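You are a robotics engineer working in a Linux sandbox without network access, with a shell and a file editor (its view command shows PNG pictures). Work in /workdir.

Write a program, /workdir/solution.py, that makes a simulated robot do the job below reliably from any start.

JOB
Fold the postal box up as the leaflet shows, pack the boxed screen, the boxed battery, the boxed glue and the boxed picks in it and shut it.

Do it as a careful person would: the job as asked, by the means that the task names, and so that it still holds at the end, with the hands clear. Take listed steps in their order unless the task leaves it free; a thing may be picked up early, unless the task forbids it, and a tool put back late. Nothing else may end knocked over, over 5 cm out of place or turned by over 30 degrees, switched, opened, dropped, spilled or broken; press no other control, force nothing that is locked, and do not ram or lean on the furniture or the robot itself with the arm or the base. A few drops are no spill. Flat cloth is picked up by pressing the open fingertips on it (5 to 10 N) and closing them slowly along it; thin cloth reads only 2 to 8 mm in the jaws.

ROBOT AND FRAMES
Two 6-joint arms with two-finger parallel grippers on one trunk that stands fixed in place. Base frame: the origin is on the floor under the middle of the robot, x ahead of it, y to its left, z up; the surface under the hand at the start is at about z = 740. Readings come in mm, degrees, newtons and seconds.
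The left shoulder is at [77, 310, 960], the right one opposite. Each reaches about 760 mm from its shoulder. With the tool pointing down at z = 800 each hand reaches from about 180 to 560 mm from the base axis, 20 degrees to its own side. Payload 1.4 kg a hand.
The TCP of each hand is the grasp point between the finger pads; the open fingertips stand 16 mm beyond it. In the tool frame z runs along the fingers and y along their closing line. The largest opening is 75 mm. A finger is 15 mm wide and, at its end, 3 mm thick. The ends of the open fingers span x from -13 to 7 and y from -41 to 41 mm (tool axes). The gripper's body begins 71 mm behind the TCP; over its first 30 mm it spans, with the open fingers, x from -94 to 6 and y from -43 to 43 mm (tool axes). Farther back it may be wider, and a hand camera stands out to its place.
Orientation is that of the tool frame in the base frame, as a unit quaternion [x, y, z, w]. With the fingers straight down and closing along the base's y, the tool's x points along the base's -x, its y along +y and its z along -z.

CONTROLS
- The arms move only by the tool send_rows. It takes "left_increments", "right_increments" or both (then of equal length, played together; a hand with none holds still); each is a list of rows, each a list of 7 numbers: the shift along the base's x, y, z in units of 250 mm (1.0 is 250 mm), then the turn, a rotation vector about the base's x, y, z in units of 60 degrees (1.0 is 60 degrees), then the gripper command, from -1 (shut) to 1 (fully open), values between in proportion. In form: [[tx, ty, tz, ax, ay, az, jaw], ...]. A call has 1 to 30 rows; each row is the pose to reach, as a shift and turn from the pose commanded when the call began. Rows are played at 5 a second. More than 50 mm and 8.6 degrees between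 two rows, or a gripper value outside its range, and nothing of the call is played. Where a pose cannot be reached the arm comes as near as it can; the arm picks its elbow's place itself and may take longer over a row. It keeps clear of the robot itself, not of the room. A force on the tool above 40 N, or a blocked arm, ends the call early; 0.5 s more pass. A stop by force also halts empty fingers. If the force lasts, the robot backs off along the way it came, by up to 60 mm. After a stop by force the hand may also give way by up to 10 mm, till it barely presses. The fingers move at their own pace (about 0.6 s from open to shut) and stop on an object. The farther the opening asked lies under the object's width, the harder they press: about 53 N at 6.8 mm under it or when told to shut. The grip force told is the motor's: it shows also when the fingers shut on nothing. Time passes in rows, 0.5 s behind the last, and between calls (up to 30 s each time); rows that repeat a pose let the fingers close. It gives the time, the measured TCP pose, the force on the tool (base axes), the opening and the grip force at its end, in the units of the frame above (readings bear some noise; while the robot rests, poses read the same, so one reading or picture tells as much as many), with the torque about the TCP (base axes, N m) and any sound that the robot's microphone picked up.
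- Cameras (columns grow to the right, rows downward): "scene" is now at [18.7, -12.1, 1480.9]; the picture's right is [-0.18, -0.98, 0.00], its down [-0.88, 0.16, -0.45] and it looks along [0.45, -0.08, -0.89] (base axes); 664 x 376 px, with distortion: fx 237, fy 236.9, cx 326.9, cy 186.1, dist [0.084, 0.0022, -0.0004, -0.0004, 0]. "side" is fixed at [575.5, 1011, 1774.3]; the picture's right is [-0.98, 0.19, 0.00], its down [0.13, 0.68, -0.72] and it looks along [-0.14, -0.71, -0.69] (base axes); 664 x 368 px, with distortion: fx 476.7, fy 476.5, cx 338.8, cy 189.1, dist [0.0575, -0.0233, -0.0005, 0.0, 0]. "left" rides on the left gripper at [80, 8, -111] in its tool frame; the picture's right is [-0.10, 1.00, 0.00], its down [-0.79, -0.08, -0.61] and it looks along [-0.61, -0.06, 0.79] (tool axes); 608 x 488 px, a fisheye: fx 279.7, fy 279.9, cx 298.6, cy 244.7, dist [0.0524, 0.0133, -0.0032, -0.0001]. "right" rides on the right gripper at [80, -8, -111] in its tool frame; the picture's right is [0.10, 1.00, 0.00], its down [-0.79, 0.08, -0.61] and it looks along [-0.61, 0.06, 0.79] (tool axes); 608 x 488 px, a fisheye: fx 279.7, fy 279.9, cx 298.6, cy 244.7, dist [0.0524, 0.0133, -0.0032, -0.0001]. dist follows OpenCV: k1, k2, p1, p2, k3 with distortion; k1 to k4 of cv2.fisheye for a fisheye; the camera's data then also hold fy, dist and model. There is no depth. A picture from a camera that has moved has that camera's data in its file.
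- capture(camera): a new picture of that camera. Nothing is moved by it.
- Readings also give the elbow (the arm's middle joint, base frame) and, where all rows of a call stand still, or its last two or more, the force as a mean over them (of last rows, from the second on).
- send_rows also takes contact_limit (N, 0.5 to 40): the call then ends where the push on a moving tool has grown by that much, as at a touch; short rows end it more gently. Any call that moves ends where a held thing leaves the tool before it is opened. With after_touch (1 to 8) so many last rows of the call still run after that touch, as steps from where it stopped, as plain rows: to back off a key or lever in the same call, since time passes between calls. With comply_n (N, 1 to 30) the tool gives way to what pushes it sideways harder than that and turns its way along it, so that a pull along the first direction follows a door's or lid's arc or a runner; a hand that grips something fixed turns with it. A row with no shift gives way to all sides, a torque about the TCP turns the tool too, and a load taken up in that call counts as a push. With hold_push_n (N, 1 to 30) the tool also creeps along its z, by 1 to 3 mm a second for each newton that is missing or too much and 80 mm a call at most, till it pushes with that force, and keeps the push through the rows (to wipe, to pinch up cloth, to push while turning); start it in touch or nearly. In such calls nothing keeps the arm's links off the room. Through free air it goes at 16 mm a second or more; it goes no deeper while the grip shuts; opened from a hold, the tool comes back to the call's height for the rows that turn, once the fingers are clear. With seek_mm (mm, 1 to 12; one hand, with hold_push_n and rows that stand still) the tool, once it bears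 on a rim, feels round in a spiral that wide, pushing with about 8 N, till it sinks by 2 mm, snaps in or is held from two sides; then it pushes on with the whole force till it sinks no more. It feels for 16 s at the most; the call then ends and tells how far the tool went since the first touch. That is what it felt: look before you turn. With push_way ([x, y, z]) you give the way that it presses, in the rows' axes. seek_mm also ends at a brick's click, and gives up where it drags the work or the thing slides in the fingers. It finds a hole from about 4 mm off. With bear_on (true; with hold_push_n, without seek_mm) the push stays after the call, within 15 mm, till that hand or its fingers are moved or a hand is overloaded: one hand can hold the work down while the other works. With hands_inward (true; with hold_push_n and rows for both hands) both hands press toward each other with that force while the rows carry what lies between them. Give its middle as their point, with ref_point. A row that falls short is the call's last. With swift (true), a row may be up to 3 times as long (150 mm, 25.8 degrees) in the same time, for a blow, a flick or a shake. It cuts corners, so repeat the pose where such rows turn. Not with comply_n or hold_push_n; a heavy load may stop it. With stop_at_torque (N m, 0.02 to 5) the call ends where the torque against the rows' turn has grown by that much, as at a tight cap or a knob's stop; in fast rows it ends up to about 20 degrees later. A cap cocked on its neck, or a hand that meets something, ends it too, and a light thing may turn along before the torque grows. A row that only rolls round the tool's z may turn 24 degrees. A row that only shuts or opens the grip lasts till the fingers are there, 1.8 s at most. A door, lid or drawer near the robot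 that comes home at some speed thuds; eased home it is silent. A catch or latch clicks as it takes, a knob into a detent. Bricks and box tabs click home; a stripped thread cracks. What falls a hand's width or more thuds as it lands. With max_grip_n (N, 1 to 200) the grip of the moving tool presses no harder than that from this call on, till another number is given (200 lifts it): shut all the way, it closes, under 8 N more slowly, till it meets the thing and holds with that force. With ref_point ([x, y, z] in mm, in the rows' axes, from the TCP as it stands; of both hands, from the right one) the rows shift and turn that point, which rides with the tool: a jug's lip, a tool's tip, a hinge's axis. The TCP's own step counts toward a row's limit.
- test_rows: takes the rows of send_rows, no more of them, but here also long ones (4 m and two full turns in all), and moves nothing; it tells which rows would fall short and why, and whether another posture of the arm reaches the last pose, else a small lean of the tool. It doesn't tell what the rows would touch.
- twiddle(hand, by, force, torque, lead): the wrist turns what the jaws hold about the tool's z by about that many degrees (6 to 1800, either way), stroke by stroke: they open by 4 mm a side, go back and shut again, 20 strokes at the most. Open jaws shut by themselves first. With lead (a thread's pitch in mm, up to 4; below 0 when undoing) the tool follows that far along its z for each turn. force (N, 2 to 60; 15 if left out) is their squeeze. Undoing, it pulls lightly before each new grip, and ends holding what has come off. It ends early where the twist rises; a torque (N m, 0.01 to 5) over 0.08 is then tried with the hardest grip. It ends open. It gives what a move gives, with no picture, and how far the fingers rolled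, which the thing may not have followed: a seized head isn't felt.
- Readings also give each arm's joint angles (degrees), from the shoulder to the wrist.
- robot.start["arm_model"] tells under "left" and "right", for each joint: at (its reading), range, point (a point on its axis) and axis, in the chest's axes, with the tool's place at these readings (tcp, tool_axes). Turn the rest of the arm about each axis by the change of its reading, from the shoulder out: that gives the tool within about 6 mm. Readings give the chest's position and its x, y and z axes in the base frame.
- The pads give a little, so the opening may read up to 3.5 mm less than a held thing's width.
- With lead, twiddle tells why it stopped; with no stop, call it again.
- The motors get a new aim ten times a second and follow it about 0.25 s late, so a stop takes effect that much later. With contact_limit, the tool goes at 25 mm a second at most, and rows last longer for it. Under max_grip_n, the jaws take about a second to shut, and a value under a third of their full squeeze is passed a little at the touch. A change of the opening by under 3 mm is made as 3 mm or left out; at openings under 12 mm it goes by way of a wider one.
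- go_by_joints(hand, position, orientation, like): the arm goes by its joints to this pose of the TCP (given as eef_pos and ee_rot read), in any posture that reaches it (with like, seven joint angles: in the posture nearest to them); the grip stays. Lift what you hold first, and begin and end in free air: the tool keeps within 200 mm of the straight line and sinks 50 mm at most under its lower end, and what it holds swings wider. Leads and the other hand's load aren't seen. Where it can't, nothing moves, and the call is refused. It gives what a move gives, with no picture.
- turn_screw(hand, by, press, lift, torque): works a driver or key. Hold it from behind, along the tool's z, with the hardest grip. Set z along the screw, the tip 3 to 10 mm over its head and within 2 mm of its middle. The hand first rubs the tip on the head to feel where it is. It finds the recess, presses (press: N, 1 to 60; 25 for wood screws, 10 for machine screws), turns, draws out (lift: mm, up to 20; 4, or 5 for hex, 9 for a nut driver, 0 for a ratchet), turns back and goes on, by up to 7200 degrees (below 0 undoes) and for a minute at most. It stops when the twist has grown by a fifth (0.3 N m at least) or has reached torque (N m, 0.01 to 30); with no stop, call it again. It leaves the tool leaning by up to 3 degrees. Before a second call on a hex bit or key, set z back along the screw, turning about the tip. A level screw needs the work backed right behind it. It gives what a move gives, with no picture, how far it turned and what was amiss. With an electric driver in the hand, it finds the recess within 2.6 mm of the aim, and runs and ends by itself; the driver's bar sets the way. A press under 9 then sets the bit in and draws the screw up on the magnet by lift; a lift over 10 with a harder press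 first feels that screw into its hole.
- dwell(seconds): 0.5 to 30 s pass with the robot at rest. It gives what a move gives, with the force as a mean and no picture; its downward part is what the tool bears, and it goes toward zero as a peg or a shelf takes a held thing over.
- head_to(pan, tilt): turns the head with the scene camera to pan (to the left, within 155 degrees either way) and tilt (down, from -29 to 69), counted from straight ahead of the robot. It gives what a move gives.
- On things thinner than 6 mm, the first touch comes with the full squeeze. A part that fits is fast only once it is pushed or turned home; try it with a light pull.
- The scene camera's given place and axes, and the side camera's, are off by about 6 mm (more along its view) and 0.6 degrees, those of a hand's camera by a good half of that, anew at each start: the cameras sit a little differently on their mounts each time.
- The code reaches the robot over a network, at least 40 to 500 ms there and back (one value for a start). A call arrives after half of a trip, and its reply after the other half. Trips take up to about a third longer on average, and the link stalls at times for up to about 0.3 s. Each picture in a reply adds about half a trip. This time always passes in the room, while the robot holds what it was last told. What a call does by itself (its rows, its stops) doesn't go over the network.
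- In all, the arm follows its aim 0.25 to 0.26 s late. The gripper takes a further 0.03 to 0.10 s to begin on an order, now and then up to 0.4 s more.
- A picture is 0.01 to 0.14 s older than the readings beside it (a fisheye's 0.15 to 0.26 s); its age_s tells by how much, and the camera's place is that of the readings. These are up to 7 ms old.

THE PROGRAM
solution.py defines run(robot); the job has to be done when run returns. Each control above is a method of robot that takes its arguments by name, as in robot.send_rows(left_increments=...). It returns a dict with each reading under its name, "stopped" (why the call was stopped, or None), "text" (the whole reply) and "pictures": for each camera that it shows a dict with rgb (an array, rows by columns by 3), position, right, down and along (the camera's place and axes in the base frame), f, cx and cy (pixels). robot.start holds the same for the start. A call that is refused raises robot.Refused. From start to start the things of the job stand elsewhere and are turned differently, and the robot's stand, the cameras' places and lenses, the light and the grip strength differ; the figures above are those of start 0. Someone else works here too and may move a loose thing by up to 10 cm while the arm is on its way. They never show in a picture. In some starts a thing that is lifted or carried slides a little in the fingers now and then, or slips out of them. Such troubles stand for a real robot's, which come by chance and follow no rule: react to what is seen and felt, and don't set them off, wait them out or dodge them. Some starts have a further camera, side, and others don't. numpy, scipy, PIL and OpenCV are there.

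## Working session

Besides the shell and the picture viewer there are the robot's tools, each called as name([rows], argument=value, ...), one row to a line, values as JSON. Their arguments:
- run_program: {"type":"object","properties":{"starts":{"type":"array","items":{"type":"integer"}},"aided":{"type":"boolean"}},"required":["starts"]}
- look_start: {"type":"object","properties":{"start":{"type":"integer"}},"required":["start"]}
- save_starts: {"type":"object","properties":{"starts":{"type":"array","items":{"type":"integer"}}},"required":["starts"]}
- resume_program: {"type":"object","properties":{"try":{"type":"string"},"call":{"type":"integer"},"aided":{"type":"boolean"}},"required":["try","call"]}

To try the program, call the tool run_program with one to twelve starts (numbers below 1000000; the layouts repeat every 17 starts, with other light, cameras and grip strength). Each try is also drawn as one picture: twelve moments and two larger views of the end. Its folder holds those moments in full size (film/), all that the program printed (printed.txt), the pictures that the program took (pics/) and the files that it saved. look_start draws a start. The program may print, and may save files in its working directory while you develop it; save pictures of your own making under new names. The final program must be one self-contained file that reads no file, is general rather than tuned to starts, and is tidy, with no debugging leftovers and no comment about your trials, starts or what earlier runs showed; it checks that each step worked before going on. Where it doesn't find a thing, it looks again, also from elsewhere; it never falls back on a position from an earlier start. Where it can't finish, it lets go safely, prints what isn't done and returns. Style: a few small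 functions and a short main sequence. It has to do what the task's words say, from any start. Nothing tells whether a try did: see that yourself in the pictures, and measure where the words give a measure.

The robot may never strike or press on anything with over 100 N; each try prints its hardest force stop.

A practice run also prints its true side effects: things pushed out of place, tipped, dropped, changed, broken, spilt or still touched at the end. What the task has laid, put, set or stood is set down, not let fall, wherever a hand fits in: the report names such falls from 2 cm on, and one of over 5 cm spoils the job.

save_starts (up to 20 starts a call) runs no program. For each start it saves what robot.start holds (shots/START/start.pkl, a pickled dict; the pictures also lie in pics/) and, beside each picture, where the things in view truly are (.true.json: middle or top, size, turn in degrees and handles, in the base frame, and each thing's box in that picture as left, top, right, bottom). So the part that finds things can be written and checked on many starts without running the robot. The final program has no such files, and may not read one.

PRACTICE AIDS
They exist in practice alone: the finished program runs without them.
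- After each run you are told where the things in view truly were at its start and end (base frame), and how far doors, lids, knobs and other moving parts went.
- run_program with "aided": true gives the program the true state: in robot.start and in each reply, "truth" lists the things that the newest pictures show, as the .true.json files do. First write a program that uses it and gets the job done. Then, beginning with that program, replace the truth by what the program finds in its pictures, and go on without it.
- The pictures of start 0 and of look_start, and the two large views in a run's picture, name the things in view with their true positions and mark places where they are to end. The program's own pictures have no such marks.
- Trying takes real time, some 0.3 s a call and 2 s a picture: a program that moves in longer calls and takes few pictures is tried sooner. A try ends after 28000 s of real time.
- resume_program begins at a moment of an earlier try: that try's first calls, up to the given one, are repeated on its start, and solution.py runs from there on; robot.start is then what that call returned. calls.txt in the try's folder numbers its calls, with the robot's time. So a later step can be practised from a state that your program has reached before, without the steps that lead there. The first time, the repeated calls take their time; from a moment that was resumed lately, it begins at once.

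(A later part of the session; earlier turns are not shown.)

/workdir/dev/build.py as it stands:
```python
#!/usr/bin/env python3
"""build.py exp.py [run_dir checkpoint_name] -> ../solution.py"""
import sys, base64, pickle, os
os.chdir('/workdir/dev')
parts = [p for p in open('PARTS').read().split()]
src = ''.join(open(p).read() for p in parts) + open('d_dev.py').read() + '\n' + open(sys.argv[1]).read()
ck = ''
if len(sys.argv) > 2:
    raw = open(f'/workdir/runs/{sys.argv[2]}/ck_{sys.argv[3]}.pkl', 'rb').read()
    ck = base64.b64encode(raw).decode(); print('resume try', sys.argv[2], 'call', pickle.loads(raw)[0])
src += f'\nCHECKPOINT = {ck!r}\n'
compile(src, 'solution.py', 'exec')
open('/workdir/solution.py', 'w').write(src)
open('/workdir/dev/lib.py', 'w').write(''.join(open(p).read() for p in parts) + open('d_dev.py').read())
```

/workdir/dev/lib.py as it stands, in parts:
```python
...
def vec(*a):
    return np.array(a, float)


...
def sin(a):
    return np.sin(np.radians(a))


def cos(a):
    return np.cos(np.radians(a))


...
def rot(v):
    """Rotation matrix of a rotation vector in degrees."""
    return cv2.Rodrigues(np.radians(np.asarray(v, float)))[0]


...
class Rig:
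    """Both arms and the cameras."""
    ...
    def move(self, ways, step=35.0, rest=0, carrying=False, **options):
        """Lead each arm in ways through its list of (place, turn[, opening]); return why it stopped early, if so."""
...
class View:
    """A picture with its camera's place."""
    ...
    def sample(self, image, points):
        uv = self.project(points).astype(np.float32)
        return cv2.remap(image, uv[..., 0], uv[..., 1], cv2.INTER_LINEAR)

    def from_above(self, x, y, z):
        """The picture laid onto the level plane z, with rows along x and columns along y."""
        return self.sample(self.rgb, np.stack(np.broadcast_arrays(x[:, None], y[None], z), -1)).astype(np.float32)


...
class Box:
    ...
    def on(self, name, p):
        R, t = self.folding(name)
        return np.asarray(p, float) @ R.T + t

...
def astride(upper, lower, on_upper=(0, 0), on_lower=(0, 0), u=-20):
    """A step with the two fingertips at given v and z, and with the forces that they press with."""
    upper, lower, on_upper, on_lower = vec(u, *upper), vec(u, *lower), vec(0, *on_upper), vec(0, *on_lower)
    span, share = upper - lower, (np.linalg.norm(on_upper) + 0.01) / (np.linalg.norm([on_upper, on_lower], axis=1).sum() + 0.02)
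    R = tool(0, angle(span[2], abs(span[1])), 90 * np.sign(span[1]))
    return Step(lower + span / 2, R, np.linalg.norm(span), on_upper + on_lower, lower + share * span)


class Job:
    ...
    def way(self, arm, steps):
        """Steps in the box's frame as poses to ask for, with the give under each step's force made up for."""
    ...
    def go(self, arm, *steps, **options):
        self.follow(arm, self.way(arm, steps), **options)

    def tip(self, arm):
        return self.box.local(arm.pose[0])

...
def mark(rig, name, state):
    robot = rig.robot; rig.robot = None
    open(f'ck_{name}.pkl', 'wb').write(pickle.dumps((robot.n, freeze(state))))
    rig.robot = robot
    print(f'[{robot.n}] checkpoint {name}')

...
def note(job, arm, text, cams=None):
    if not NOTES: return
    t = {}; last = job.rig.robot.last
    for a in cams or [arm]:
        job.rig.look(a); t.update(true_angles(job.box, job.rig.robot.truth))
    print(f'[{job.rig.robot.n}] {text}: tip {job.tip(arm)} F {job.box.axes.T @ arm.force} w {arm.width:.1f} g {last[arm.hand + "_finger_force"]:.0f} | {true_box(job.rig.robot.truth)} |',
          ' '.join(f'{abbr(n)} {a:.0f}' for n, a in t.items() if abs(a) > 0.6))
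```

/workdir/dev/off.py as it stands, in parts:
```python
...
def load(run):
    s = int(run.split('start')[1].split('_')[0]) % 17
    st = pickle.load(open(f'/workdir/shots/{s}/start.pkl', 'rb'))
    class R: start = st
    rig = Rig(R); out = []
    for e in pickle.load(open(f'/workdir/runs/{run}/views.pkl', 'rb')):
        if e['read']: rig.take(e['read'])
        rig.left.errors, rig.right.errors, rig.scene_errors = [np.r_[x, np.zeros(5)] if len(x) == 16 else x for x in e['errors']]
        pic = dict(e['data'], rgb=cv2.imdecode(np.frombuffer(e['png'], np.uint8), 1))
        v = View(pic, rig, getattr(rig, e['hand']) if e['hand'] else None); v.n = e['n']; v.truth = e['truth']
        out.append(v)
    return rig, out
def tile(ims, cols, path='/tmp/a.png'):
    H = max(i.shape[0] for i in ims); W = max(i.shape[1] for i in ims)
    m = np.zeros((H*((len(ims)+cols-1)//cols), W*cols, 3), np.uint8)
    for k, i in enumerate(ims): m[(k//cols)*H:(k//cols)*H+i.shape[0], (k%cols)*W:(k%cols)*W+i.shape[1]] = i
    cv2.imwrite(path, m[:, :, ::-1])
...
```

```bash
cd /workdir/dev; W=330 ./lg
```

```text
048_start3
[367] s 140: tip [-19.5  69.1  68.4] F [-0.9  0.6  2.4] w 75.0 g 0 | 387,13,741 -179 t0 | top 95 front 90 inner 84 back 90 lid 50 NBE 90 flap 52 NW 88 FBE 90 NS 90
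[370] astride: tip [-19.   61.1  55.7] F [-1.5  0.   2.7] w 75.0 g 1 | 387,13,741 -179 t0 | top 95 front 90 inner 84 back 90 NFE 90 lid 56 NBE 90 flap 52 NW 88 FBE 90
[372] off ridge: tip [ -21.2 -134.9  149.6] F [-0.7  0.9 -1. ] w 50.2 g 0 | 387,13,741 -179 t0 | back 90 lid 56 NBE 90 flap 52 NW 88 FBE 90 NS 90 top 95 FW 90 FS 90
[373] look [380.   16.2 740.2] 1.5 q0.65 | 387,13,741 -179 t0 | front 88 top 85/95 inner 95 back 90/90 lid 57/56 flap 54/52 NS 89/90 NFE 90 NBE 87/90 NW 87/88 FS 89/90 FFE 90 FBE 85/90 FW 89/90
[373] checkpoint half
contact -69.35974610833739 131.9018438942732
[375] on flap: tip [-21.6 -76.8 109.2] F [-0.2  0.6  0.9] w 50.2 g 0 | 387,13,741 -179 t0 | flap 52 back 90 lid 56 NBE 90 top 95 front 89 inner 84 NW 88 NFE 90 FBE 90
[377] want [-20.  -78.5  88. ] [ 0.   2.5 -3.5] lean 71 B [-20.   56.3  61.5] [ 0.  -1.5 -1. ] is [-20.  58.  58.] [ 1.1  0.8 -0.6]: tip [-21.5 -77.8  84.1] F [-1.7 -0.6  1.6] w 50.4 g 1 | 388,9,741 -179 t0 | flap 62 back 90 top 95 lid 62 NBE 90 front 89 inner 84 NFE 90 NW 88 FBE 90
[379] want [-20.  -82.5  61. ] [ 0.   4.5 -2.5] lean 72 B [-20.   56.3  61.5] [ 0. -4.  0.] is [-19.3  55.3  61.1] [0.6 3.3 0.2]: tip [-21.4 -81.9  58.7] F [-2. -3.  2.] w 50.2 g 0 | 388,11,741 -179 t0 | top 95 flap 76 front 89 back 90 inner 84 lid 69 NFE 90 NBE 90 NW 88 FBE 90
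[381] want [-20.  -75.3  61. ] [ 0. 14. -2.] lean 71 B [-20.   54.9  60.1] [  0. -13.   0.] is [-19.9  48.   64.7] [ 1.3 12.3  0.1]: tip [-20.4 -74.3  55.9] F [  0.6 -13.3   1. ] w 50.6 g 2 | 388,15,743 -179 t1 | top 94 front 90 inner 85 back 90 lid 56 NFE 90 NBE 91 flap 53 NW 88 FBE 90
[383] want [-20.  -75.8  49.5] [ 0. 14. -4.] lean 65 B [-20.   51.   54.9] [  0. -13.   0.] is [-20.6  41.5  60.8] [-0.7 12.8  0.8]: tip [-21.  -76.9  40.2] F [ -0.4 -12.   -0.6] w 36.2 g 2 | 387,17,744 -179 t1 | top 94 front 90 inner 85 back 91 lid 66 NFE 90 flap 53 NBE 93 NW 88 FBE 93
[385] want [-20.  -76.3  40.5] [ 0. 14. -8.] lean 57 B [-20.  48.  49.] [  0. -13.  -3.] is [-21.2  38.7  59.2] [-0.7 20.9 12.8]: tip [-21.8 -77.4  34.2] F [  1.9 -14.4   2.6] w 25.8 g 5 | 387,17,741 -179 t0 | top 94 front 90 inner 85 lid 69 flap 56 NFE 90 back 91 NBE 101 NW 88 NS 90
[385] checkpoint tucked
[388] free: tip [-20.4 -94.2  42.2] F [-0.4 -0.5 -1.4] w 24.6 g 0 | 386,17,741 -179 t0 | top 94 flap -29 front 89 inner 85 back 87 lid 90 NFE 90 NBE 89 NW 88 NS 90
[391] pressed: tip [-20.1  50.3  39. ] F [-0.2  1.4 13.2] w 75.0 g 1 | 386,15,741 -179 t0 | flap -41 top 94 front 89 inner 85 back 87 lid 93 NFE 90 NBE 89 NW 88 NS 90
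[394] off: tip [-19.7  50.7 111.3] F [-0.3 -0.4 -0.9] w 74.9 g 0 | 386,16,741 -179 t0 | top 94 lid 59 front 89 inner 85 NFE 90 NW 88 flap -6 back 78 NBE 89 FW 89 NS 90
[397] later: tip [-19.7  50.7 111.3] F [-0.3 -0.4 -0.9] w 74.9 g 0 | 386,16,742 -179 t0 | top 94 lid 59 front 89 inner 85 NW 88 flap -6 back 78 NBE 89 FW 89 NS 90
```

```bash
cd /workdir/dev; python3 vw.py . 3 1.3 130,60,470,330 l374-384
```

```text
5 (702, 1326, 3)
```

View /tmp/a.png

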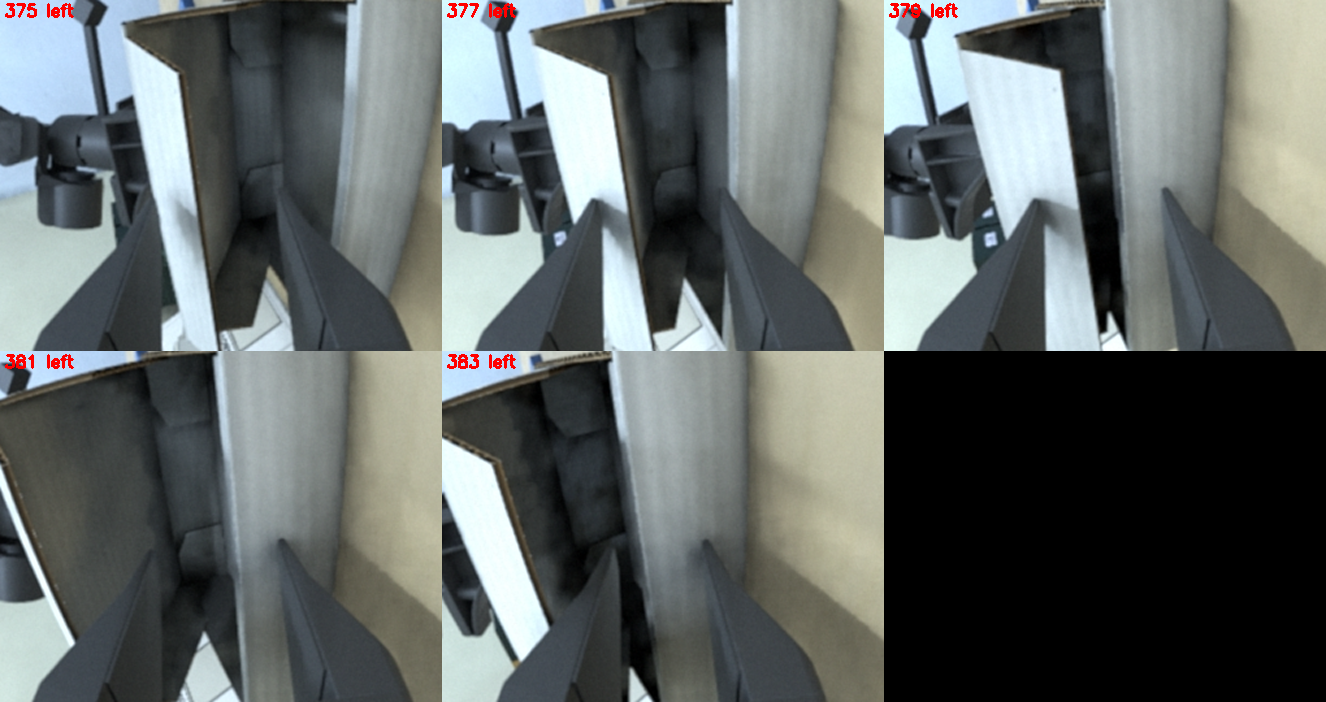

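```bash
cd /workdir/dev; cat > e31.py <<'E'
def rear(lean, press=0.0, push=0.0, off=0.0, z=35):
    lower = vec(82.8 + off, z)
    return astride(lower + 75 * vec(-cos(lean), sin(lean)), lower, (0, -press), (-push, 0))

def main(robot, job):
    rig = job.rig; rig.robot = robot
    F, B = job.front, job.back
    v, z = job.box.on('flap', (0, 309, 0))[1:]
    pair = lambda v, z, *forces: astride((v, z), (v - 15, z - 48), *forces)
    job.go(F, pair(v - 45, z + 25), pair(v, z + 15), pair(v, z), step=10, rest=2)
    for f, b in ((pair(-71, 112, (2.5, -3.5)), rear(45, 1, 1.5)),
                 (pair(-75, 85, (4.5, -2.5)), rear(45, 0, 4)),
                 (pair(-73, 85, (5.5, -2.5)), rear(45, 0, 5)),
                 (pair(-71, 85, (6.5, -2.5)), rear(45, 0, 6)),
                 (pair(-69, 85, (7.5, -2.5)), rear(45, 0, 7)),
                 (pair(-67.8, 85, (9, -2.5)), rear(45, 0, 8.5)),
                 (pair(-67.8, 85, (9, -2.5), (2, 0)), rear(45, 0, 10.5)),
                 (pair(-67.8, 85, (9, -2.5), (4, 0)), rear(45, 0, 12.5)),
                 ):
        rig.move({F: job.way(F, [f]), B: job.way(B, [b])}, step=4, rest=2)
        note(job, F, f'{f.p[1:]} {f.force[1:]} B {job.tip(B)[1:]} {(job.box.axes.T @ B.force)[1:]}', [F])
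E
python3 build.py e31.py 048_start3 half
```

```text
resume try 048_start3 call 373
```

resume_program(try="048_start3", call=373, aided=true)

```text
start 3: the program ran to its end; ended at 1061 s after 17 calls; force stops 0; side effects: kit box front is still touched; kit box back is still touched; kit box flap is still touched; picture: runs/049_start3/film.png
truly, at the start (base frame, mm): postal box middle [392.0, 3.0, 741.0], turned -178.0 degrees; boxed screen middle [368.0, 476.0, 749.0], turned -108.0 degrees; postal box inside top [392.0, 1.0, 743.0], turned -178.0 degrees; boxed battery middle [463.0, 255.0, 749.0], turned -101.0 degrees; boxed glue middle [468.0, -470.0, 750.0], turned 94.0 degrees; boxed picks middle [319.0, -384.0, 748.0], turned 47.0 degrees; postal box right back ear middle [270.0, -106.0, 741.0], turned to 0.0 degrees (shut 90.0, open 0.0); postal box right lid wing middle [283.0, -210.0, 741.0], turned to 0.0 degrees (shut 90.0, open 0.0); postal box back wall middle [395.0, -103.0, 741.0], turned to -0.0 degrees (shut 90.0, open 0.0); postal box lid middle [399.0, -203.0, 741.0], turned to 0.0 degrees (shut 90.0, open 0.0); postal box right side middle [266.0, -1.0, 741.0], turned to 0.0 degrees (shut 90.0, open 0.0); postal box lid flap middle [402.0, -299.0, 741.0], turned to 0.0 degrees (shut 90.0, open 0.0); postal box left lid wing middle [514.0, -202.0, 741.0], turned to 0.0 degrees (shut 90.0, open 0.0); postal box left back ear middle [521.0, -98.0, 741.0], turned to 0.0 degrees (shut 90.0, open 0.0); postal box right front ear middle [262.0, 106.0, 741.0], turned to -0.0 degrees (shut 90.0, open 0.0); postal box left side middle [517.0, 7.0, 741.0], turned to 0.0 degrees (shut 90.0, open 0.0)
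truly, at the end (base frame, mm): postal box middle [387.0, 13.0, 742.0], turned -178.0 degrees; boxed screen middle [368.0, 476.0, 749.0], turned -108.0 degrees; boxed battery middle [463.0, 255.0, 749.0], turned -101.0 degrees; boxed glue middle [468.0, -470.0, 750.0], turned 94.0 degrees; boxed picks middle [319.0, -384.0, 748.0], turned 47.0 degrees; postal box lid flap middle [385.0, 91.0, 812.0], turned to 62.7 degrees (shut 90.0, open 0.0); postal box wall top middle [385.0, 91.0, 790.0], turned to 94.6 degrees (shut 90.0, open 0.0); postal box front wall middle [385.0, 95.0, 766.0], turned to 89.8 degrees (shut 90.0, open 0.0); postal box back wall middle [390.0, -69.0, 766.0], turned to 87.4 degrees (shut 90.0, open 0.0); postal box lid middle [388.0, 4.0, 808.0], turned to 78.5 degrees (shut 90.0, open 0.0); postal box right back ear middle [315.0, -67.0, 766.0], turned to 89.4 degrees (shut 90.0, open 0.0); postal box right lid wing middle [290.0, 9.0, 791.0], turned to 87.7 degrees (shut 90.0, open 0.0); postal box right side middle [286.0, 10.0, 766.0], turned to 89.8 degrees (shut 90.0, open 0.0); postal box left lid wing middle [484.0, 14.0, 791.0], turned to 90.0 degrees (shut 90.0, open 0.0); postal box left side middle [489.0, 16.0, 766.0], turned to 89.8 degrees (shut 90.0, open 0.0); postal box leaflet middle [713.0, 57.0, 873.0], turned -87.0 degrees
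truly, parts that move: postal box right back ear turns from 90 (shut) to 0 (open) degrees: 0 at the start, 0 to 90 on the way, 89.4 at the end; postal box right lid wing turns from 90 (shut) to 0 (open) degrees: 0 at the start, 0 to 87.7 on the way, 87.7 at the end; postal box back wall turns from 90 (shut) to 0 (open) degrees: -0 at the start, -0 to 90.5 on the way, 87.4 at the end; postal box lid turns from 90 (shut) to 0 (open) degrees: 0 at the start, 0 to 78.5 on the way, 78.5 at the end; postal box right side turns from 90 (shut) to 0 (open) degrees: 0 at the start, 0 to 89.8 on the way, 89.8 at the end; postal box lid flap turns from 90 (shut) to 0 (open) degrees: 0 at the start, 0 to 87.8 on the way, 62.7 at the end; postal box left lid wing turns from 90 (shut) to 0 (open) degrees: 0 at the start, 0 to 90 on the way, 90 at the end; postal box left back ear turns from 90 (shut) to 0 (open) degrees: 0 at the start, 0 to 90 on the way, 89.4 at the end
```

```bash
cd /workdir/dev; W=230 ./lg; python3 vw.py . 4 1.5 190,120,400,320 l375-392
```

```text
049_start3
[376] [-78.5  88. ] [ 2.5 -3.5] B [57.9 57.6] [ 1.1 -0.4]: tip [-21.5 -78.   84.2] F [-0.8 -0.6  1.6] w 50.4 g 1 | 388,9,741 -179 t0 | flap 61 back 90 top 95 lid 62 NBE 90 front 89 inner 84 NFE 90 NW 88 FBE 90
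[378] [-82.5  61. ] [ 4.5 -2.5] B [55.8 61.1] [ 3.2 -1.1]: tip [-21.1 -81.4  57.8] F [ 0.5 -2.9  1.9] w 50.2 g 0 | 388,11,742 -179 t0 | top 95 flap 76 front 89 inner 84 back 90 lid 70 NFE 90 NBE 90 NW 88 FBE 90
[380] [-80.5  61. ] [ 5.5 -2.5] B [54.7 61.7] [2.9 0.3]: tip [-21.7 -79.2  58.1] F [ 0.7 -2.5  1.4] w 50.2 g 0 | 388,12,741 -179 t0 | top 95 flap 83 front 89 inner 84 back 90 lid 70 NFE 90 NBE 90 NW 88 FBE 90
[382] [-78.5  61. ] [ 6.5 -2.5] B [54.2 61.7] [ 3.8 -1.5]: tip [-22.1 -77.1  58.9] F [ 0.1 -2.7  1.6] w 50.2 g 0 | 388,15,742 -179 t0 | top 95 flap 88 front 89 inner 84 back 86 lid 73 NFE 90 NBE 89 NW 88 FBE 89
[384] [-76.5  61. ] [ 7.5 -2.5] B [53.9 61.9] [ 5.4 -1.5]: tip [-21.5 -75.6  59.4] F [ 0.2 -4.8  0.8] w 50.4 g 1 | 388,14,742 -179 t0 | top 95 flap 88 front 90 inner 84 back 87 lid 74 NFE 90 NBE 89 NW 88 FBE 89
[386] [-75.3  61. ] [ 9.  -2.5] B [53.4 61.8] [ 7.3 -0.3]: tip [-22.4 -75.2  59.2] F [ 0.2 -8.5  1.9] w 50.4 g 1 | 388,14,741 -179 t0 | top 95 flap 88 front 90 inner 84 back 87 lid 75 NFE 90 NBE 89 NW 88 FBE 89
[388] [-75.3  61. ] [11.  -2.5] B [53.4 62.2] [9.  0.6]: tip [-21.6 -74.2  59.3] F [ -1.2 -10.4   2. ] w 50.4 g 1 | 388,14,742 -178 t0 | flap 63 top 95 front 90 inner 84 back 87 lid 78 NFE 90 NBE 89 NW 88 FBE 89
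[390] [-75.3  61. ] [13.  -2.5] B [53.2 62.7] [11.  -3.5]: tip [-22.  -73.4  60.1] F [  1.3 -11.9   0.7] w 50.4 g 0 | 387,13,742 -178 t0 | flap 63 top 95 front 90 inner 84 back 87 lid 78 NFE 90 NBE 89 NW 88 FBE 89
8 (600, 1260, 3)
```

View /tmp/a.png

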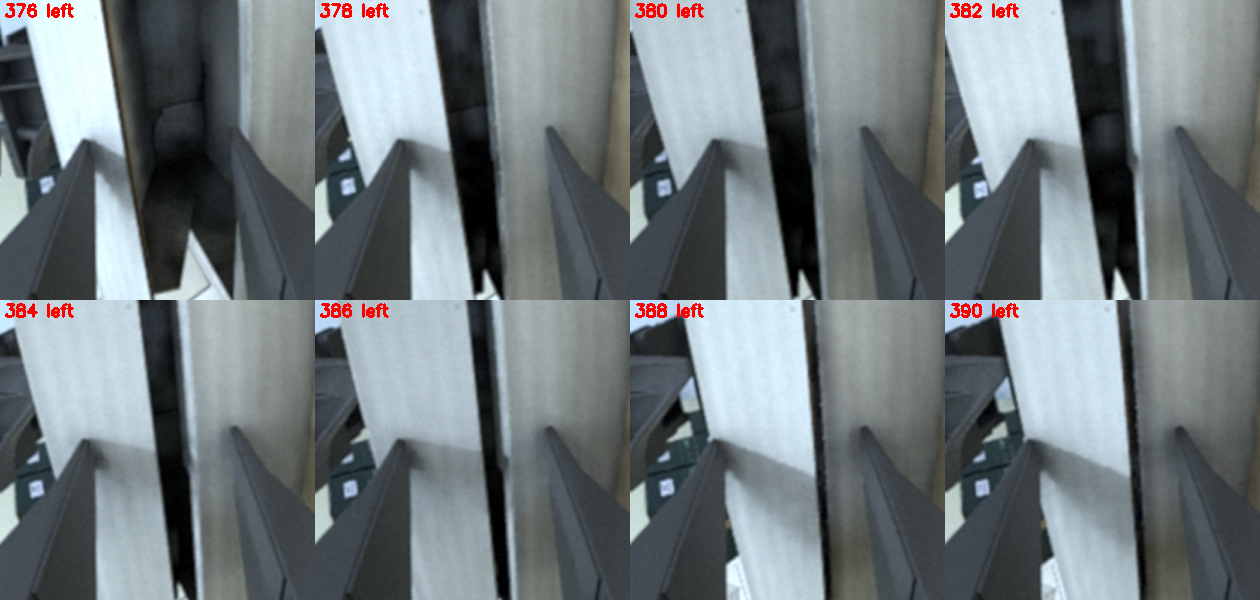

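```bash
cd /workdir/dev; cat > e31.py <<'E'
def rear(lean, press=0.0, push=0.0, off=0.0, z=35):
    lower = vec(84 + off, z)
    return astride(lower + 75 * vec(-cos(lean), sin(lean)), lower, (0, -press), (-push, 0))

def main(robot, job):
    rig = job.rig; rig.robot = robot
    F, B = job.front, job.back
    v, z = job.box.on('flap', (0, 307, 0))[1:]
    pair = lambda v, z, *forces: astride((v, z), (v - 22, z - 60), *forces)
    job.go(F, pair(v - 45, z + 25), pair(v, z + 15), pair(v, z), step=10, rest=2)
    path = ((astride((-69, 110), (-91, 50), (1.5, -1.5)), rear(44, 1.5, 1.5)),
            (astride((-66, 100), (-88, 40), (2.5, -1)), rear(42, 1.5, 2.5)),
            (astride((-61.5, 95), (-82.8, 37), (3.5, -1), (3, 0)), rear(38, 1.5, 6)),
            (astride((-63, 84), (-82.8, 34), (3.5, -1), (3, -1)), rear(33, 1.5, 6)),
            (astride((-65, 70), (-82.8, 31), (3.5, -1), (3, -1)), rear(28, 2, 6)),
            (astride((-67, 54), (-82.8, 28), (3.5, -2), (3, -1)), rear(22, 3, 6)))
    rig.move({F: job.way(F, [p[0] for p in path]), B: job.way(B, [p[1] for p in path])}, step=7, rest=2)
    note(job, F, f'B {job.tip(B)[1:]} {(job.box.axes.T @ B.force)[1:]}', [F])
    mark(rig, 'tucked', job)
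    f, b = astride((-85, 58), (-100, 32)), rear(16, 6, 0)
    rig.move({F: job.way(F, [f]), B: job.way(B, [b])}, step=4, rest=2)
    note(job, F, 'free', [F])
    job.go(B, rear(10, 12, 0, 5), step=4, rest=4)
    note(job, B, 'pressed', [F])
    top = rear(12, 0, 0, 5)
    job.go(B, top, top._replace(p=top.p + 70 * Z), step=8, rest=0)
    for t in (1, 3, 10, 30, 30):
        note(job, B, f't {robot.last["t"]}', [F])
        robot.dwell(seconds=t)
    note(job, B, 'later', [F, B])
E
python3 build.py e31.py 048_start3 half
```

```text
resume try 048_start3 call 373
```

resume_program(try="048_start3", call=373, aided=true)

```text
start 3: the program ran to its end; ended at 1139 s after 20 calls; force stops 0; side effects: none; picture: runs/050_start3/film.png
truly, at the start (base frame, mm): postal box middle [392.0, 3.0, 741.0], turned -178.0 degrees; boxed screen middle [368.0, 476.0, 749.0], turned -108.0 degrees; postal box inside top [392.0, 1.0, 743.0], turned -178.0 degrees; boxed battery middle [463.0, 255.0, 749.0], turned -101.0 degrees; boxed glue middle [468.0, -470.0, 750.0], turned 94.0 degrees; boxed picks middle [319.0, -384.0, 748.0], turned 47.0 degrees; postal box right back ear middle [270.0, -106.0, 741.0], turned to 0.0 degrees (shut 90.0, open 0.0); postal box right lid wing middle [283.0, -210.0, 741.0], turned to 0.0 degrees (shut 90.0, open 0.0); postal box back wall middle [395.0, -103.0, 741.0], turned to -0.0 degrees (shut 90.0, open 0.0); postal box lid middle [399.0, -203.0, 741.0], turned to 0.0 degrees (shut 90.0, open 0.0); postal box right side middle [266.0, -1.0, 741.0], turned to 0.0 degrees (shut 90.0, open 0.0); postal box lid flap middle [402.0, -299.0, 741.0], turned to 0.0 degrees (shut 90.0, open 0.0); postal box left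 lid wing middle [514.0, -202.0, 741.0], turned to 0.0 degrees (shut 90.0, open 0.0); postal box left back ear middle [521.0, -98.0, 741.0], turned to 0.0 degrees (shut 90.0, open 0.0); postal box right front ear middle [262.0, 106.0, 741.0], turned to -0.0 degrees (shut 90.0, open 0.0); postal box left side middle [517.0, 7.0, 741.0], turned to 0.0 degrees (shut 90.0, open 0.0)
truly, at the end (base frame, mm): postal box middle [388.0, 10.0, 742.0], turned -178.0 degrees; boxed screen middle [368.0, 476.0, 749.0], turned -108.0 degrees; postal box inside top [388.0, 8.0, 743.0], turned -178.0 degrees; boxed battery middle [463.0, 255.0, 749.0], turned -101.0 degrees; boxed glue middle [468.0, -470.0, 750.0], turned 94.0 degrees; boxed picks middle [319.0, -384.0, 748.0], turned 47.0 degrees; postal box wall top middle [385.0, 89.0, 789.0], turned to 94.6 degrees (shut 90.0, open 0.0); postal box front wall middle [385.0, 92.0, 766.0], turned to 89.5 degrees (shut 90.0, open 0.0); postal box inner wall middle [385.0, 85.0, 765.0], turned to 84.7 degrees (shut 90.0, open 0.0); postal box lid flap middle [386.0, 80.0, 763.0], turned to 84.5 degrees (shut 90.0, open 0.0); postal box right front ear middle [313.0, 86.0, 766.0], turned to 89.6 degrees (shut 90.0, open 0.0); postal box lid middle [388.0, 3.0, 786.0], turned to 95.0 degrees (shut 90.0, open 0.0); postal box back wall middle [391.0, -73.0, 766.0], turned to 87.5 degrees (shut 90.0, open 0.0); postal box right back ear middle [316.0, -71.0, 766.0], turned to 89.4 degrees (shut 90.0, open 0.0); postal box right lid wing middle [291.0, 2.0, 768.0], turned to 87.8 degrees (shut 90.0, open 0.0); postal box right side middle [287.0, 6.0, 766.0], turned to 89.8 degrees (shut 90.0, open 0.0)
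truly, parts that move: postal box right back ear turns from 90 (shut) to 0 (open) degrees: 0 at the start, 0 to 90 on the way, 89.4 at the end; postal box right lid wing turns from 90 (shut) to 0 (open) degrees: 0 at the start, 0 to 87.8 on the way, 87.8 at the end; postal box back wall turns from 90 (shut) to 0 (open) degrees: -0 at the start, -0 to 90.5 on the way, 87.5 at the end; postal box lid turns from 90 (shut) to 0 (open) degrees: 0 at the start, 0 to 95 on the way, 95 at the end; postal box right side turns from 90 (shut) to 0 (open) degrees: 0 at the start, 0 to 89.8 on the way, 89.8 at the end; postal box lid flap turns from 90 (shut) to 0 (open) degrees: 0 at the start, 0 to 95.9 on the way, 84.5 at the end; postal box left lid wing turns from 90 (shut) to 0 (open) degrees: 0 at the start, 0 to 90 on the way, 90 at the end; postal box left back ear turns from 90 (shut) to 0 (open) degrees: 0 at the start, 0 to 0 on the way, 0 at the end
```

```bash
cd /workdir/dev; W=230 ./lg; python3 vw.py . 4 1.0 130,60,470,330 l375-385
```

```text
050_start3
[376] B [48.3 48.2] [6.6 0. ]: tip [-22.3 -75.1  37.5] F [-1.1 -5.5 -1.6] w 30.2 g 0 | 388,11,742 -179 t0 | top 95 front 89 flap 96 inner 84 back 87 lid 85 NBE 89 NW 88 NS 90 FS 90
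[376] checkpoint tucked
[378] free: tip [-21.3 -92.8  43.1] F [-0.2 -0.3  0.5] w 30.4 g 0 | 388,12,741 -178 t0 | top 95 front 89 back 87 inner 84 flap 87 lid 93 NW 88 NS 90 FS 90
[380] pressed: tip [-18.9  54.1  39. ] F [-0.4  2.2 14.2] w 75.0 g 0 | 388,10,741 -178 t0 | top 95 front 90 back 88 inner 85 lid 95 flap 84 NBE 89 NW 88 NS 90 FS 90
[382] t 1054.6: tip [-20.2  52.8 111.1] F [ 0.4  0.5 -1. ] w 74.9 g 0 | 388,10,742 -178 t0 | top 95 front 90 inner 85 flap 84 lid 95 back 88 NBE 89 NW 88 NS 90 FS 90
[384] t 1057.4: tip [-20.2  52.8 111.1] F [ 0.4  0.5 -1. ] w 74.9 g 0 | 388,10,742 -178 t0 | top 95 front 90 inner 85 flap 84 lid 95 back 88 NBE 89 NW 88 NS 90 FS 90
[386] t 1062.1: tip [-20.2  52.8 111.1] F [ 0.4  0.5 -1. ] w 74.9 g 0 | 388,10,742 -178 t0 | top 95 front 90 inner 85 flap 84 lid 95 back 88 NBE 89 NW 88 NS 90 FS 90
[388] t 1073.9: tip [-20.2  52.8 111.1] F [ 0.4  0.5 -1. ] w 74.9 g 0 | 388,10,742 -178 t0 | top 95 front 90 inner 85 flap 84 lid 95 back 88 NBE 89 NW 88 NS 90 FS 90
[390] t 1105.6: tip [-20.2  52.8 111.1] F [ 0.4  0.5 -1. ] w 74.9 g 0 | 388,10,742 -178 t0 | top 95 front 90 inner 85 flap 84 lid 95 back 88 NBE 89 NW 88 NS 90 FS 90
[393] later: tip [-20.2  52.8 111.1] F [ 0.4  0.5 -1. ] w 74.9 g 0 | 388,10,742 -178 t0 | top 95 front 90 inner 85 flap 84 lid 95 back 88 NBE 89 NW 88 NS 90 FS 90 NFE 90
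5 (540, 1360, 3)
```

View /tmp/a.png

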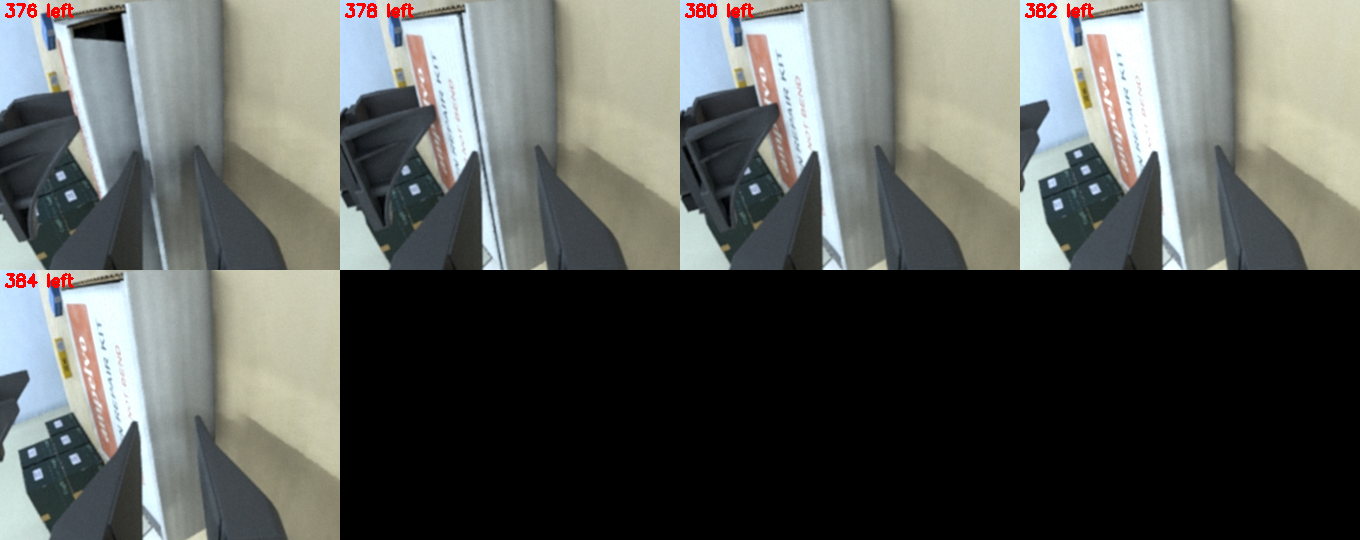

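```bash
cd /workdir/dev
cp e31.py tuck_ok.py
python3 - <<'E'
import json,glob,numpy as np,pickle
for s in range(17):
    T={}
    for f in glob.glob(f'/workdir/shots/{s}/pics/*.true.json'):
        d=json.load(open(f))
        for t in (d if isinstance(d,list) else d.get('things',d.get('truth'))): T[t['name']]=t
    if s==0: print([ (k,T[k].get('size')) for k in T if not k.startswith('postal box ') or 'leaf' in k or 'inside' in k]); print(T['boxed screen'])
    g=lambda n: (f"{T[n].get('centre',T[n].get('top'))[0]:4.0f},{T[n].get('centre',T[n].get('top'))[1]:5.0f},{T[n]['yaw']:5.0f}" if n in T else ' '*16)
    print(f'{s:2d}',' | '.join(g(n) for n in ('postal box','boxed screen','boxed battery','boxed glue','boxed picks','postal box leaflet')))
E
```

```text
[('postal box', [203.0, 163.0, 3.0]), ('boxed screen', [59.0, 132.0, 18.0]), ('postal box inside', [176.0, 126.0]), ('boxed battery', [52.0, 82.0, 18.0]), ('boxed glue', [24.0, 100.0, 20.0]), ('boxed picks', [45.0, 62.0, 17.0])]
{'name': 'boxed screen', 'centre': [412.0, 383.0, 749.0], 'size': [59.0, 132.0, 18.0], 'yaw': 175.0, 'tilt': 0, 'foot_top_z': [740.0, 758.0], 'box': [154, 169, 262, 220]}
 0  357,  -19,  159 |  412,  383,  175 |  551,  289,   83 |  295, -407, -146 |  566, -443,  -77 |                 
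 1  433,   34,  155 |  429,  342, -173 |  588,  369, -173 |  526, -457,    7 |  300, -359,  -13 |                 
 2  372,   58, -169 |  305,  399,   44 |  478,  397,  138 |  504, -370,   60 |  299, -331,   87 |                 
 3  392,    3, -178 |  368,  476, -108 |  463,  255, -101 |  468, -470,   94 |  319, -384,   47 |                 
 4  442,   70,    1 |  383,  589, -129 |  559,  423,   71 |  348, -207,  172 |  528, -240, -135 |                 
 5  404,   89,  147 |  415,  417, -104 |  586,  399, -174 |  600, -415,   67 |  363, -335, -120 |                 
 6  397, -106,   23 |  341,  384, -171 |  573,  420,   26 |  325, -366,  112 |  583, -312,  -54 |                 
 7  439,   46,  -12 |  311,  444,   41 |  504,  445,   22 |  333, -360,   -1 |  406, -428,  -60 |                 
 8  386,    2, -158 |  303,  285,  141 |  633,  222,   81 |  445, -384,   85 |  565, -393, -169 |                 
 9  461,   23,   -1 |  655,  452,  -89 |  692,  341,  148 |  408, -342, -176 |  537, -264,   23 |                 
10  482,   70,  164 |  529,  331,   86 |  707,  414,   81 |  364, -331,  -26 |  590, -307, -106 |                 
11  404,  -71,  -24 |  380,  339, -115 |  609,  298,  -52 |  354, -412,   57 |  437, -308, -134 |                 
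12  336,  -44,    9 |  345,  428, -141 |  476,  326, -171 |  322, -499,  -29 |  293, -303,  -59 |                 
13  371, -100,   -4 |  508,  310,   66 |  505,  430, -153 |  364, -390,  -23 |  544, -405,   -1 |                 
14  385, -125,   20 |  443,  267,  -70 |  579,  438, -129 |  401, -437,  103 |  285, -359,   -2 |                 
15  455,   -5,   16 |  448,  527,  141 |  600,  364,  153 |  408, -443,   59 |  564, -243,   77 |                 
16  445,   -3,  -20 |  515,  375,  102 |  722,  469,  -60 |  470, -289,   41 |  595, -281,  111 |                 
```

```bash
cd /workdir/dev; cat > t5.py <<'E'
from off import *
import json,glob
ims=[]
for s in range(17):
    st = pickle.load(open(f'/workdir/shots/{s}/start.pkl','rb'))
    class R: start = st
    rig=Rig(R); v=View(st['pictures']['scene'],rig,None)
    x=np.arange(1000,100,-4.); y=np.arange(900,-900,-4.)
    im=v.from_above(x,y,749).astype(np.uint8).copy()
    for gx in (200,400,600,800): cv2.line(im,(0,(1000-gx)//4),(8,(1000-gx)//4),(255,0,0),1)
    for gy in (-600,-300,0,300,600): cv2.line(im,((900-gy)//4,215),((900-gy)//4,225),(255,0,0),1)
    cv2.putText(im,str(s),(4,16),0,0.55,(255,0,0),2); ims.append(im)
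tile(ims[:16],4)
E
python3 t5.py
```

```text
(no output)
```

View /tmp/a.png

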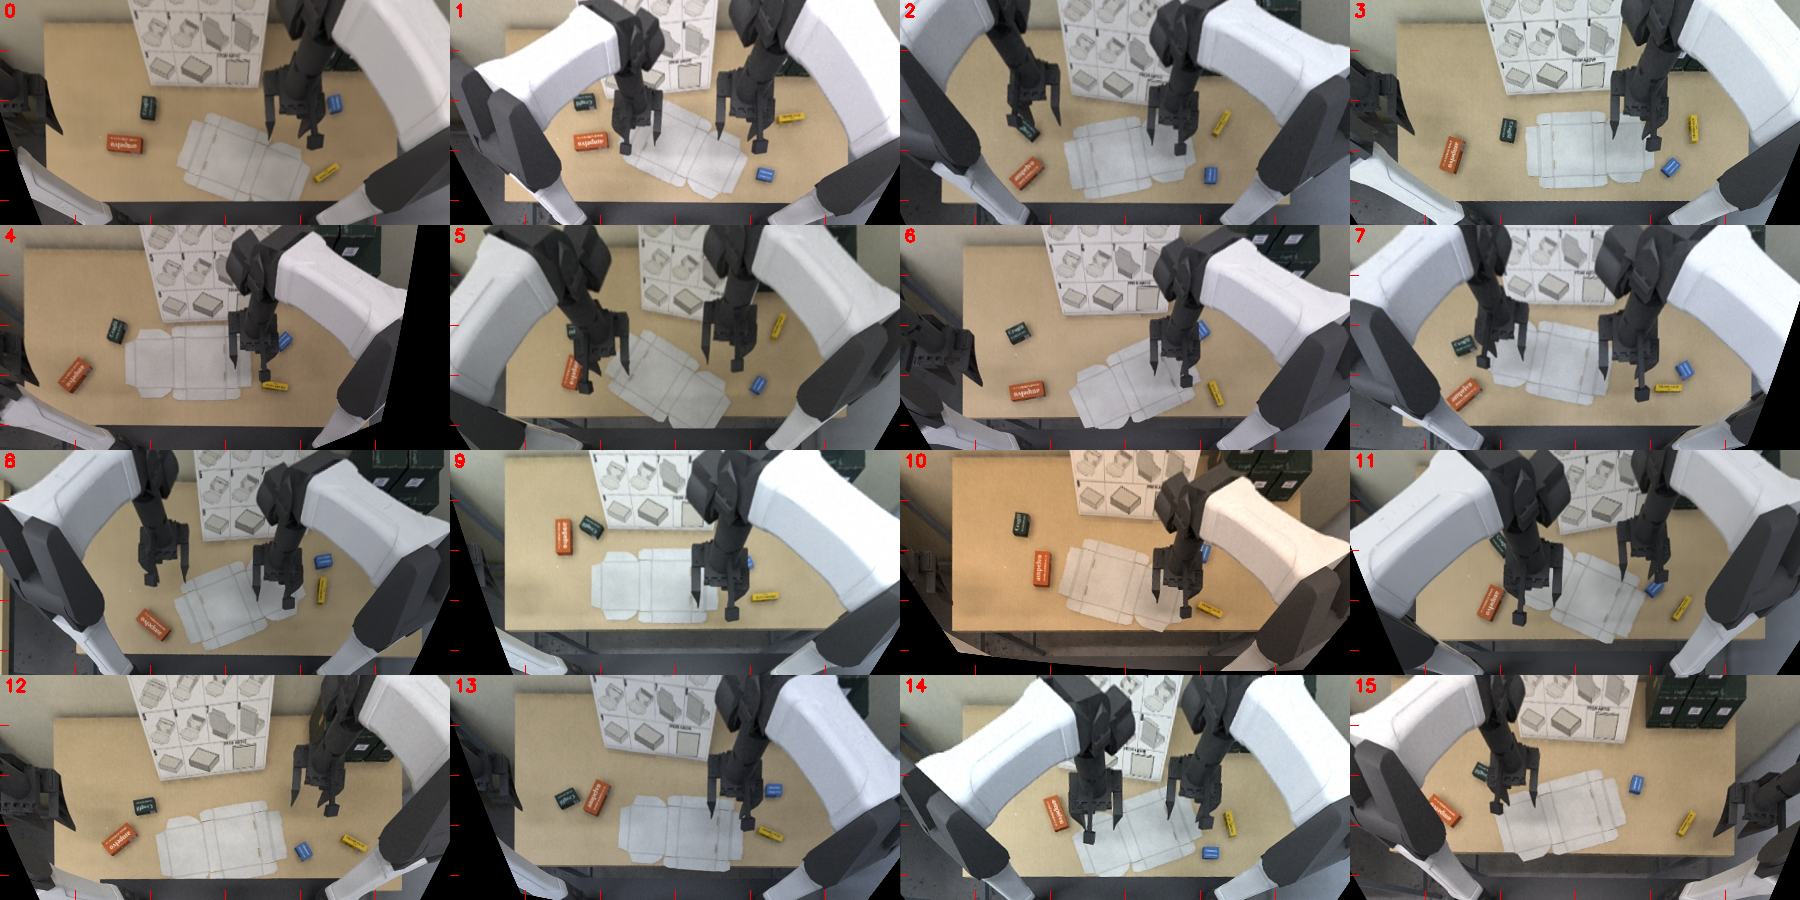

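```bash
cd /workdir/dev; cat > t6.py <<'E'
from off import *
import json,glob
def truth(s):
    T={}
    for f in glob.glob(f'/workdir/shots/{s}/pics/*.true.json'):
        d=json.load(open(f))
        for t in (d if isinstance(d,list) else d.get('things',d.get('truth'))): T[t['name']]=t
    return T
if __name__=='__main__':
  out={}
  for s in range(17):
    st = pickle.load(open(f'/workdir/shots/{s}/start.pkl','rb'))
    class R: start = st
    rig=Rig(R); v=View(st['pictures']['scene'],rig,None); T=truth(s)
    def col(t,k=0.7,dx=0):
        g=np.stack(np.meshgrid(np.linspace(-.5,.5,15)*t['size'][0]*k,np.linspace(-.5,.5,15)*t['size'][1]*k,[0]),-1).reshape(15,15,3)
        P=g@rot(Z*t['yaw']).T+t['centre']+Z*t['size'][2]/2+X*dx
        return v.sample(v.rgb,P).reshape(-1,3).astype(float)+1
    w=np.percentile(col(T['postal box']),80,axis=0)
    for n in ('screen','battery','glue','picks'):
        c=np.median(col(T['boxed '+n]),0); out.setdefault(n,[]).append(np.log(c/w))
    c=np.percentile(col(T['boxed screen'],dx=110),70,axis=0); out.setdefault('wood',[]).append(np.log(c/w))
    out.setdefault('white',[]).append(np.log(w/200))
  np.set_printoptions(precision=2)
  for n,a in out.items():
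    a=np.array(a); print(n); print(' r-g',a[:,0]-a[:,1]); print(' b-g',a[:,2]-a[:,1]); print(' g',a[:,1])
E
python3 t6.py; python3 - <<'E'
import cv2,numpy as np
ims=[cv2.imread(f'/workdir/shots/{s}/pics/000_{h}.png') for s,h in ((2,'left'),(5,'left'),(7,'left'),(10,'right'),(16,'right'),(15,'left'))]
cv2.imwrite('/tmp/a.png',np.vstack([np.hstack(ims[:3]),np.hstack(ims[3:])]))
E
```

```text
screen
 r-g [0.59 0.51 0.44 0.62 0.6  0.47 0.48 0.51 0.44 0.48 0.46 0.47 0.47 0.44 0.53 0.52 0.45]
 b-g [-0.43 -0.37 -0.3  -0.51 -0.39 -0.37 -0.36 -0.39 -0.31 -0.38 -0.38 -0.36 -0.37 -0.33 -0.45 -0.41 -0.34]
 g [-0.73 -0.53 -0.54 -0.85 -0.8  -0.47 -0.49 -0.61 -0.54 -0.52 -0.52 -0.47 -0.61 -0.47 -0.57 -0.55 -0.34]
battery
 r-g [-0.13 -0.18 -0.15 -0.17 -0.15 -0.06 -0.17 -0.23 -0.01 -0.18 -0.17 -0.15 -0.19 -0.17 -0.02 -0.15 -0.03]
 b-g [-0.05 -0.03 -0.07 -0.01 -0.03 -0.06 -0.02 -0.04  0.05 -0.03 -0.05 -0.1  -0.03 -0.02  0.06 -0.02  0.06]
 g [-1.26 -0.8  -1.05 -1.24 -1.23 -1.08 -0.8  -1.06 -1.6  -0.86 -0.87 -0.98 -1.   -0.81 -0.2  -1.06 -0.1 ]
glue
 r-g [0.15 0.17 0.18 0.18 0.17 0.17 0.17 0.16 0.18 0.17 0.17 0.18 0.17 0.16 0.12 0.17 0.18]
 b-g [-0.54 -1.09 -0.75 -1.07 -1.07 -1.07 -0.93 -0.82 -1.16 -1.07 -1.12 -1.1  -1.11 -0.78 -0.27 -1.09 -1.1 ]
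 g [-0.53 -0.28 -0.51 -0.32 -0.4  -0.29 -0.21 -0.48 -0.37 -0.3  -0.39 -0.32 -0.36 -0.34 -0.36 -0.34 -0.28]
picks
 r-g [-0.3  -0.31 -0.38 -0.31 -0.38 -0.31 -0.3  -0.34 -0.27 -0.05 -0.33 -0.38 -0.37 -0.29 -0.29 -0.34 -0.29]
 b-g [0.41 0.37 0.44 0.4  0.45 0.39 0.34 0.43 0.32 0.03 0.42 0.45 0.42 0.32 0.24 0.36 0.37]
 g [-0.73 -0.53 -0.77 -0.67 -0.79 -0.61 -0.48 -0.64 -0.66 -1.6  -0.67 -0.81 -0.73 -0.53 -0.48 -0.49 -0.47]
wood
 r-g [0.12 0.12 0.12 0.12 0.12 0.11 0.12 0.12 0.11 0.11 0.12 0.12 0.11 0.11 0.11 0.11 0.12]
 b-g [-0.24 -0.22 -0.22 -0.22 -0.23 -0.23 -0.21 -0.21 -0.22 -0.23 -0.23 -0.21 -0.23 -0.24 -0.22 -0.2  -0.17]
 g [-0.15 -0.14 -0.2  -0.29 -0.13 -0.11 -0.06 -0.15 -0.18 -0.19 -0.16 -0.08 -0.25 -0.09 -0.07 -0.09 -0.07]
white
 r-g [ 0.04  0.02 -0.02 -0.05  0.04  0.    0.02 -0.03 -0.02 -0.05  0.12 -0.02  0.01 -0.04 -0.05  0.04 -0.02]
 b-g [-0.04  0.01  0.02  0.01 -0.01 -0.03  0.02  0.04  0.01  0.01 -0.12  0.   -0.01  0.05  0.01 -0.03  0.02]
 g [-0.19  0.01 -0.07  0.07 -0.18 -0.19 -0.16 -0.04 -0.17  0.1  -0.03 -0.16  0.01 -0.18  0.02 -0.04 -0.15]
```

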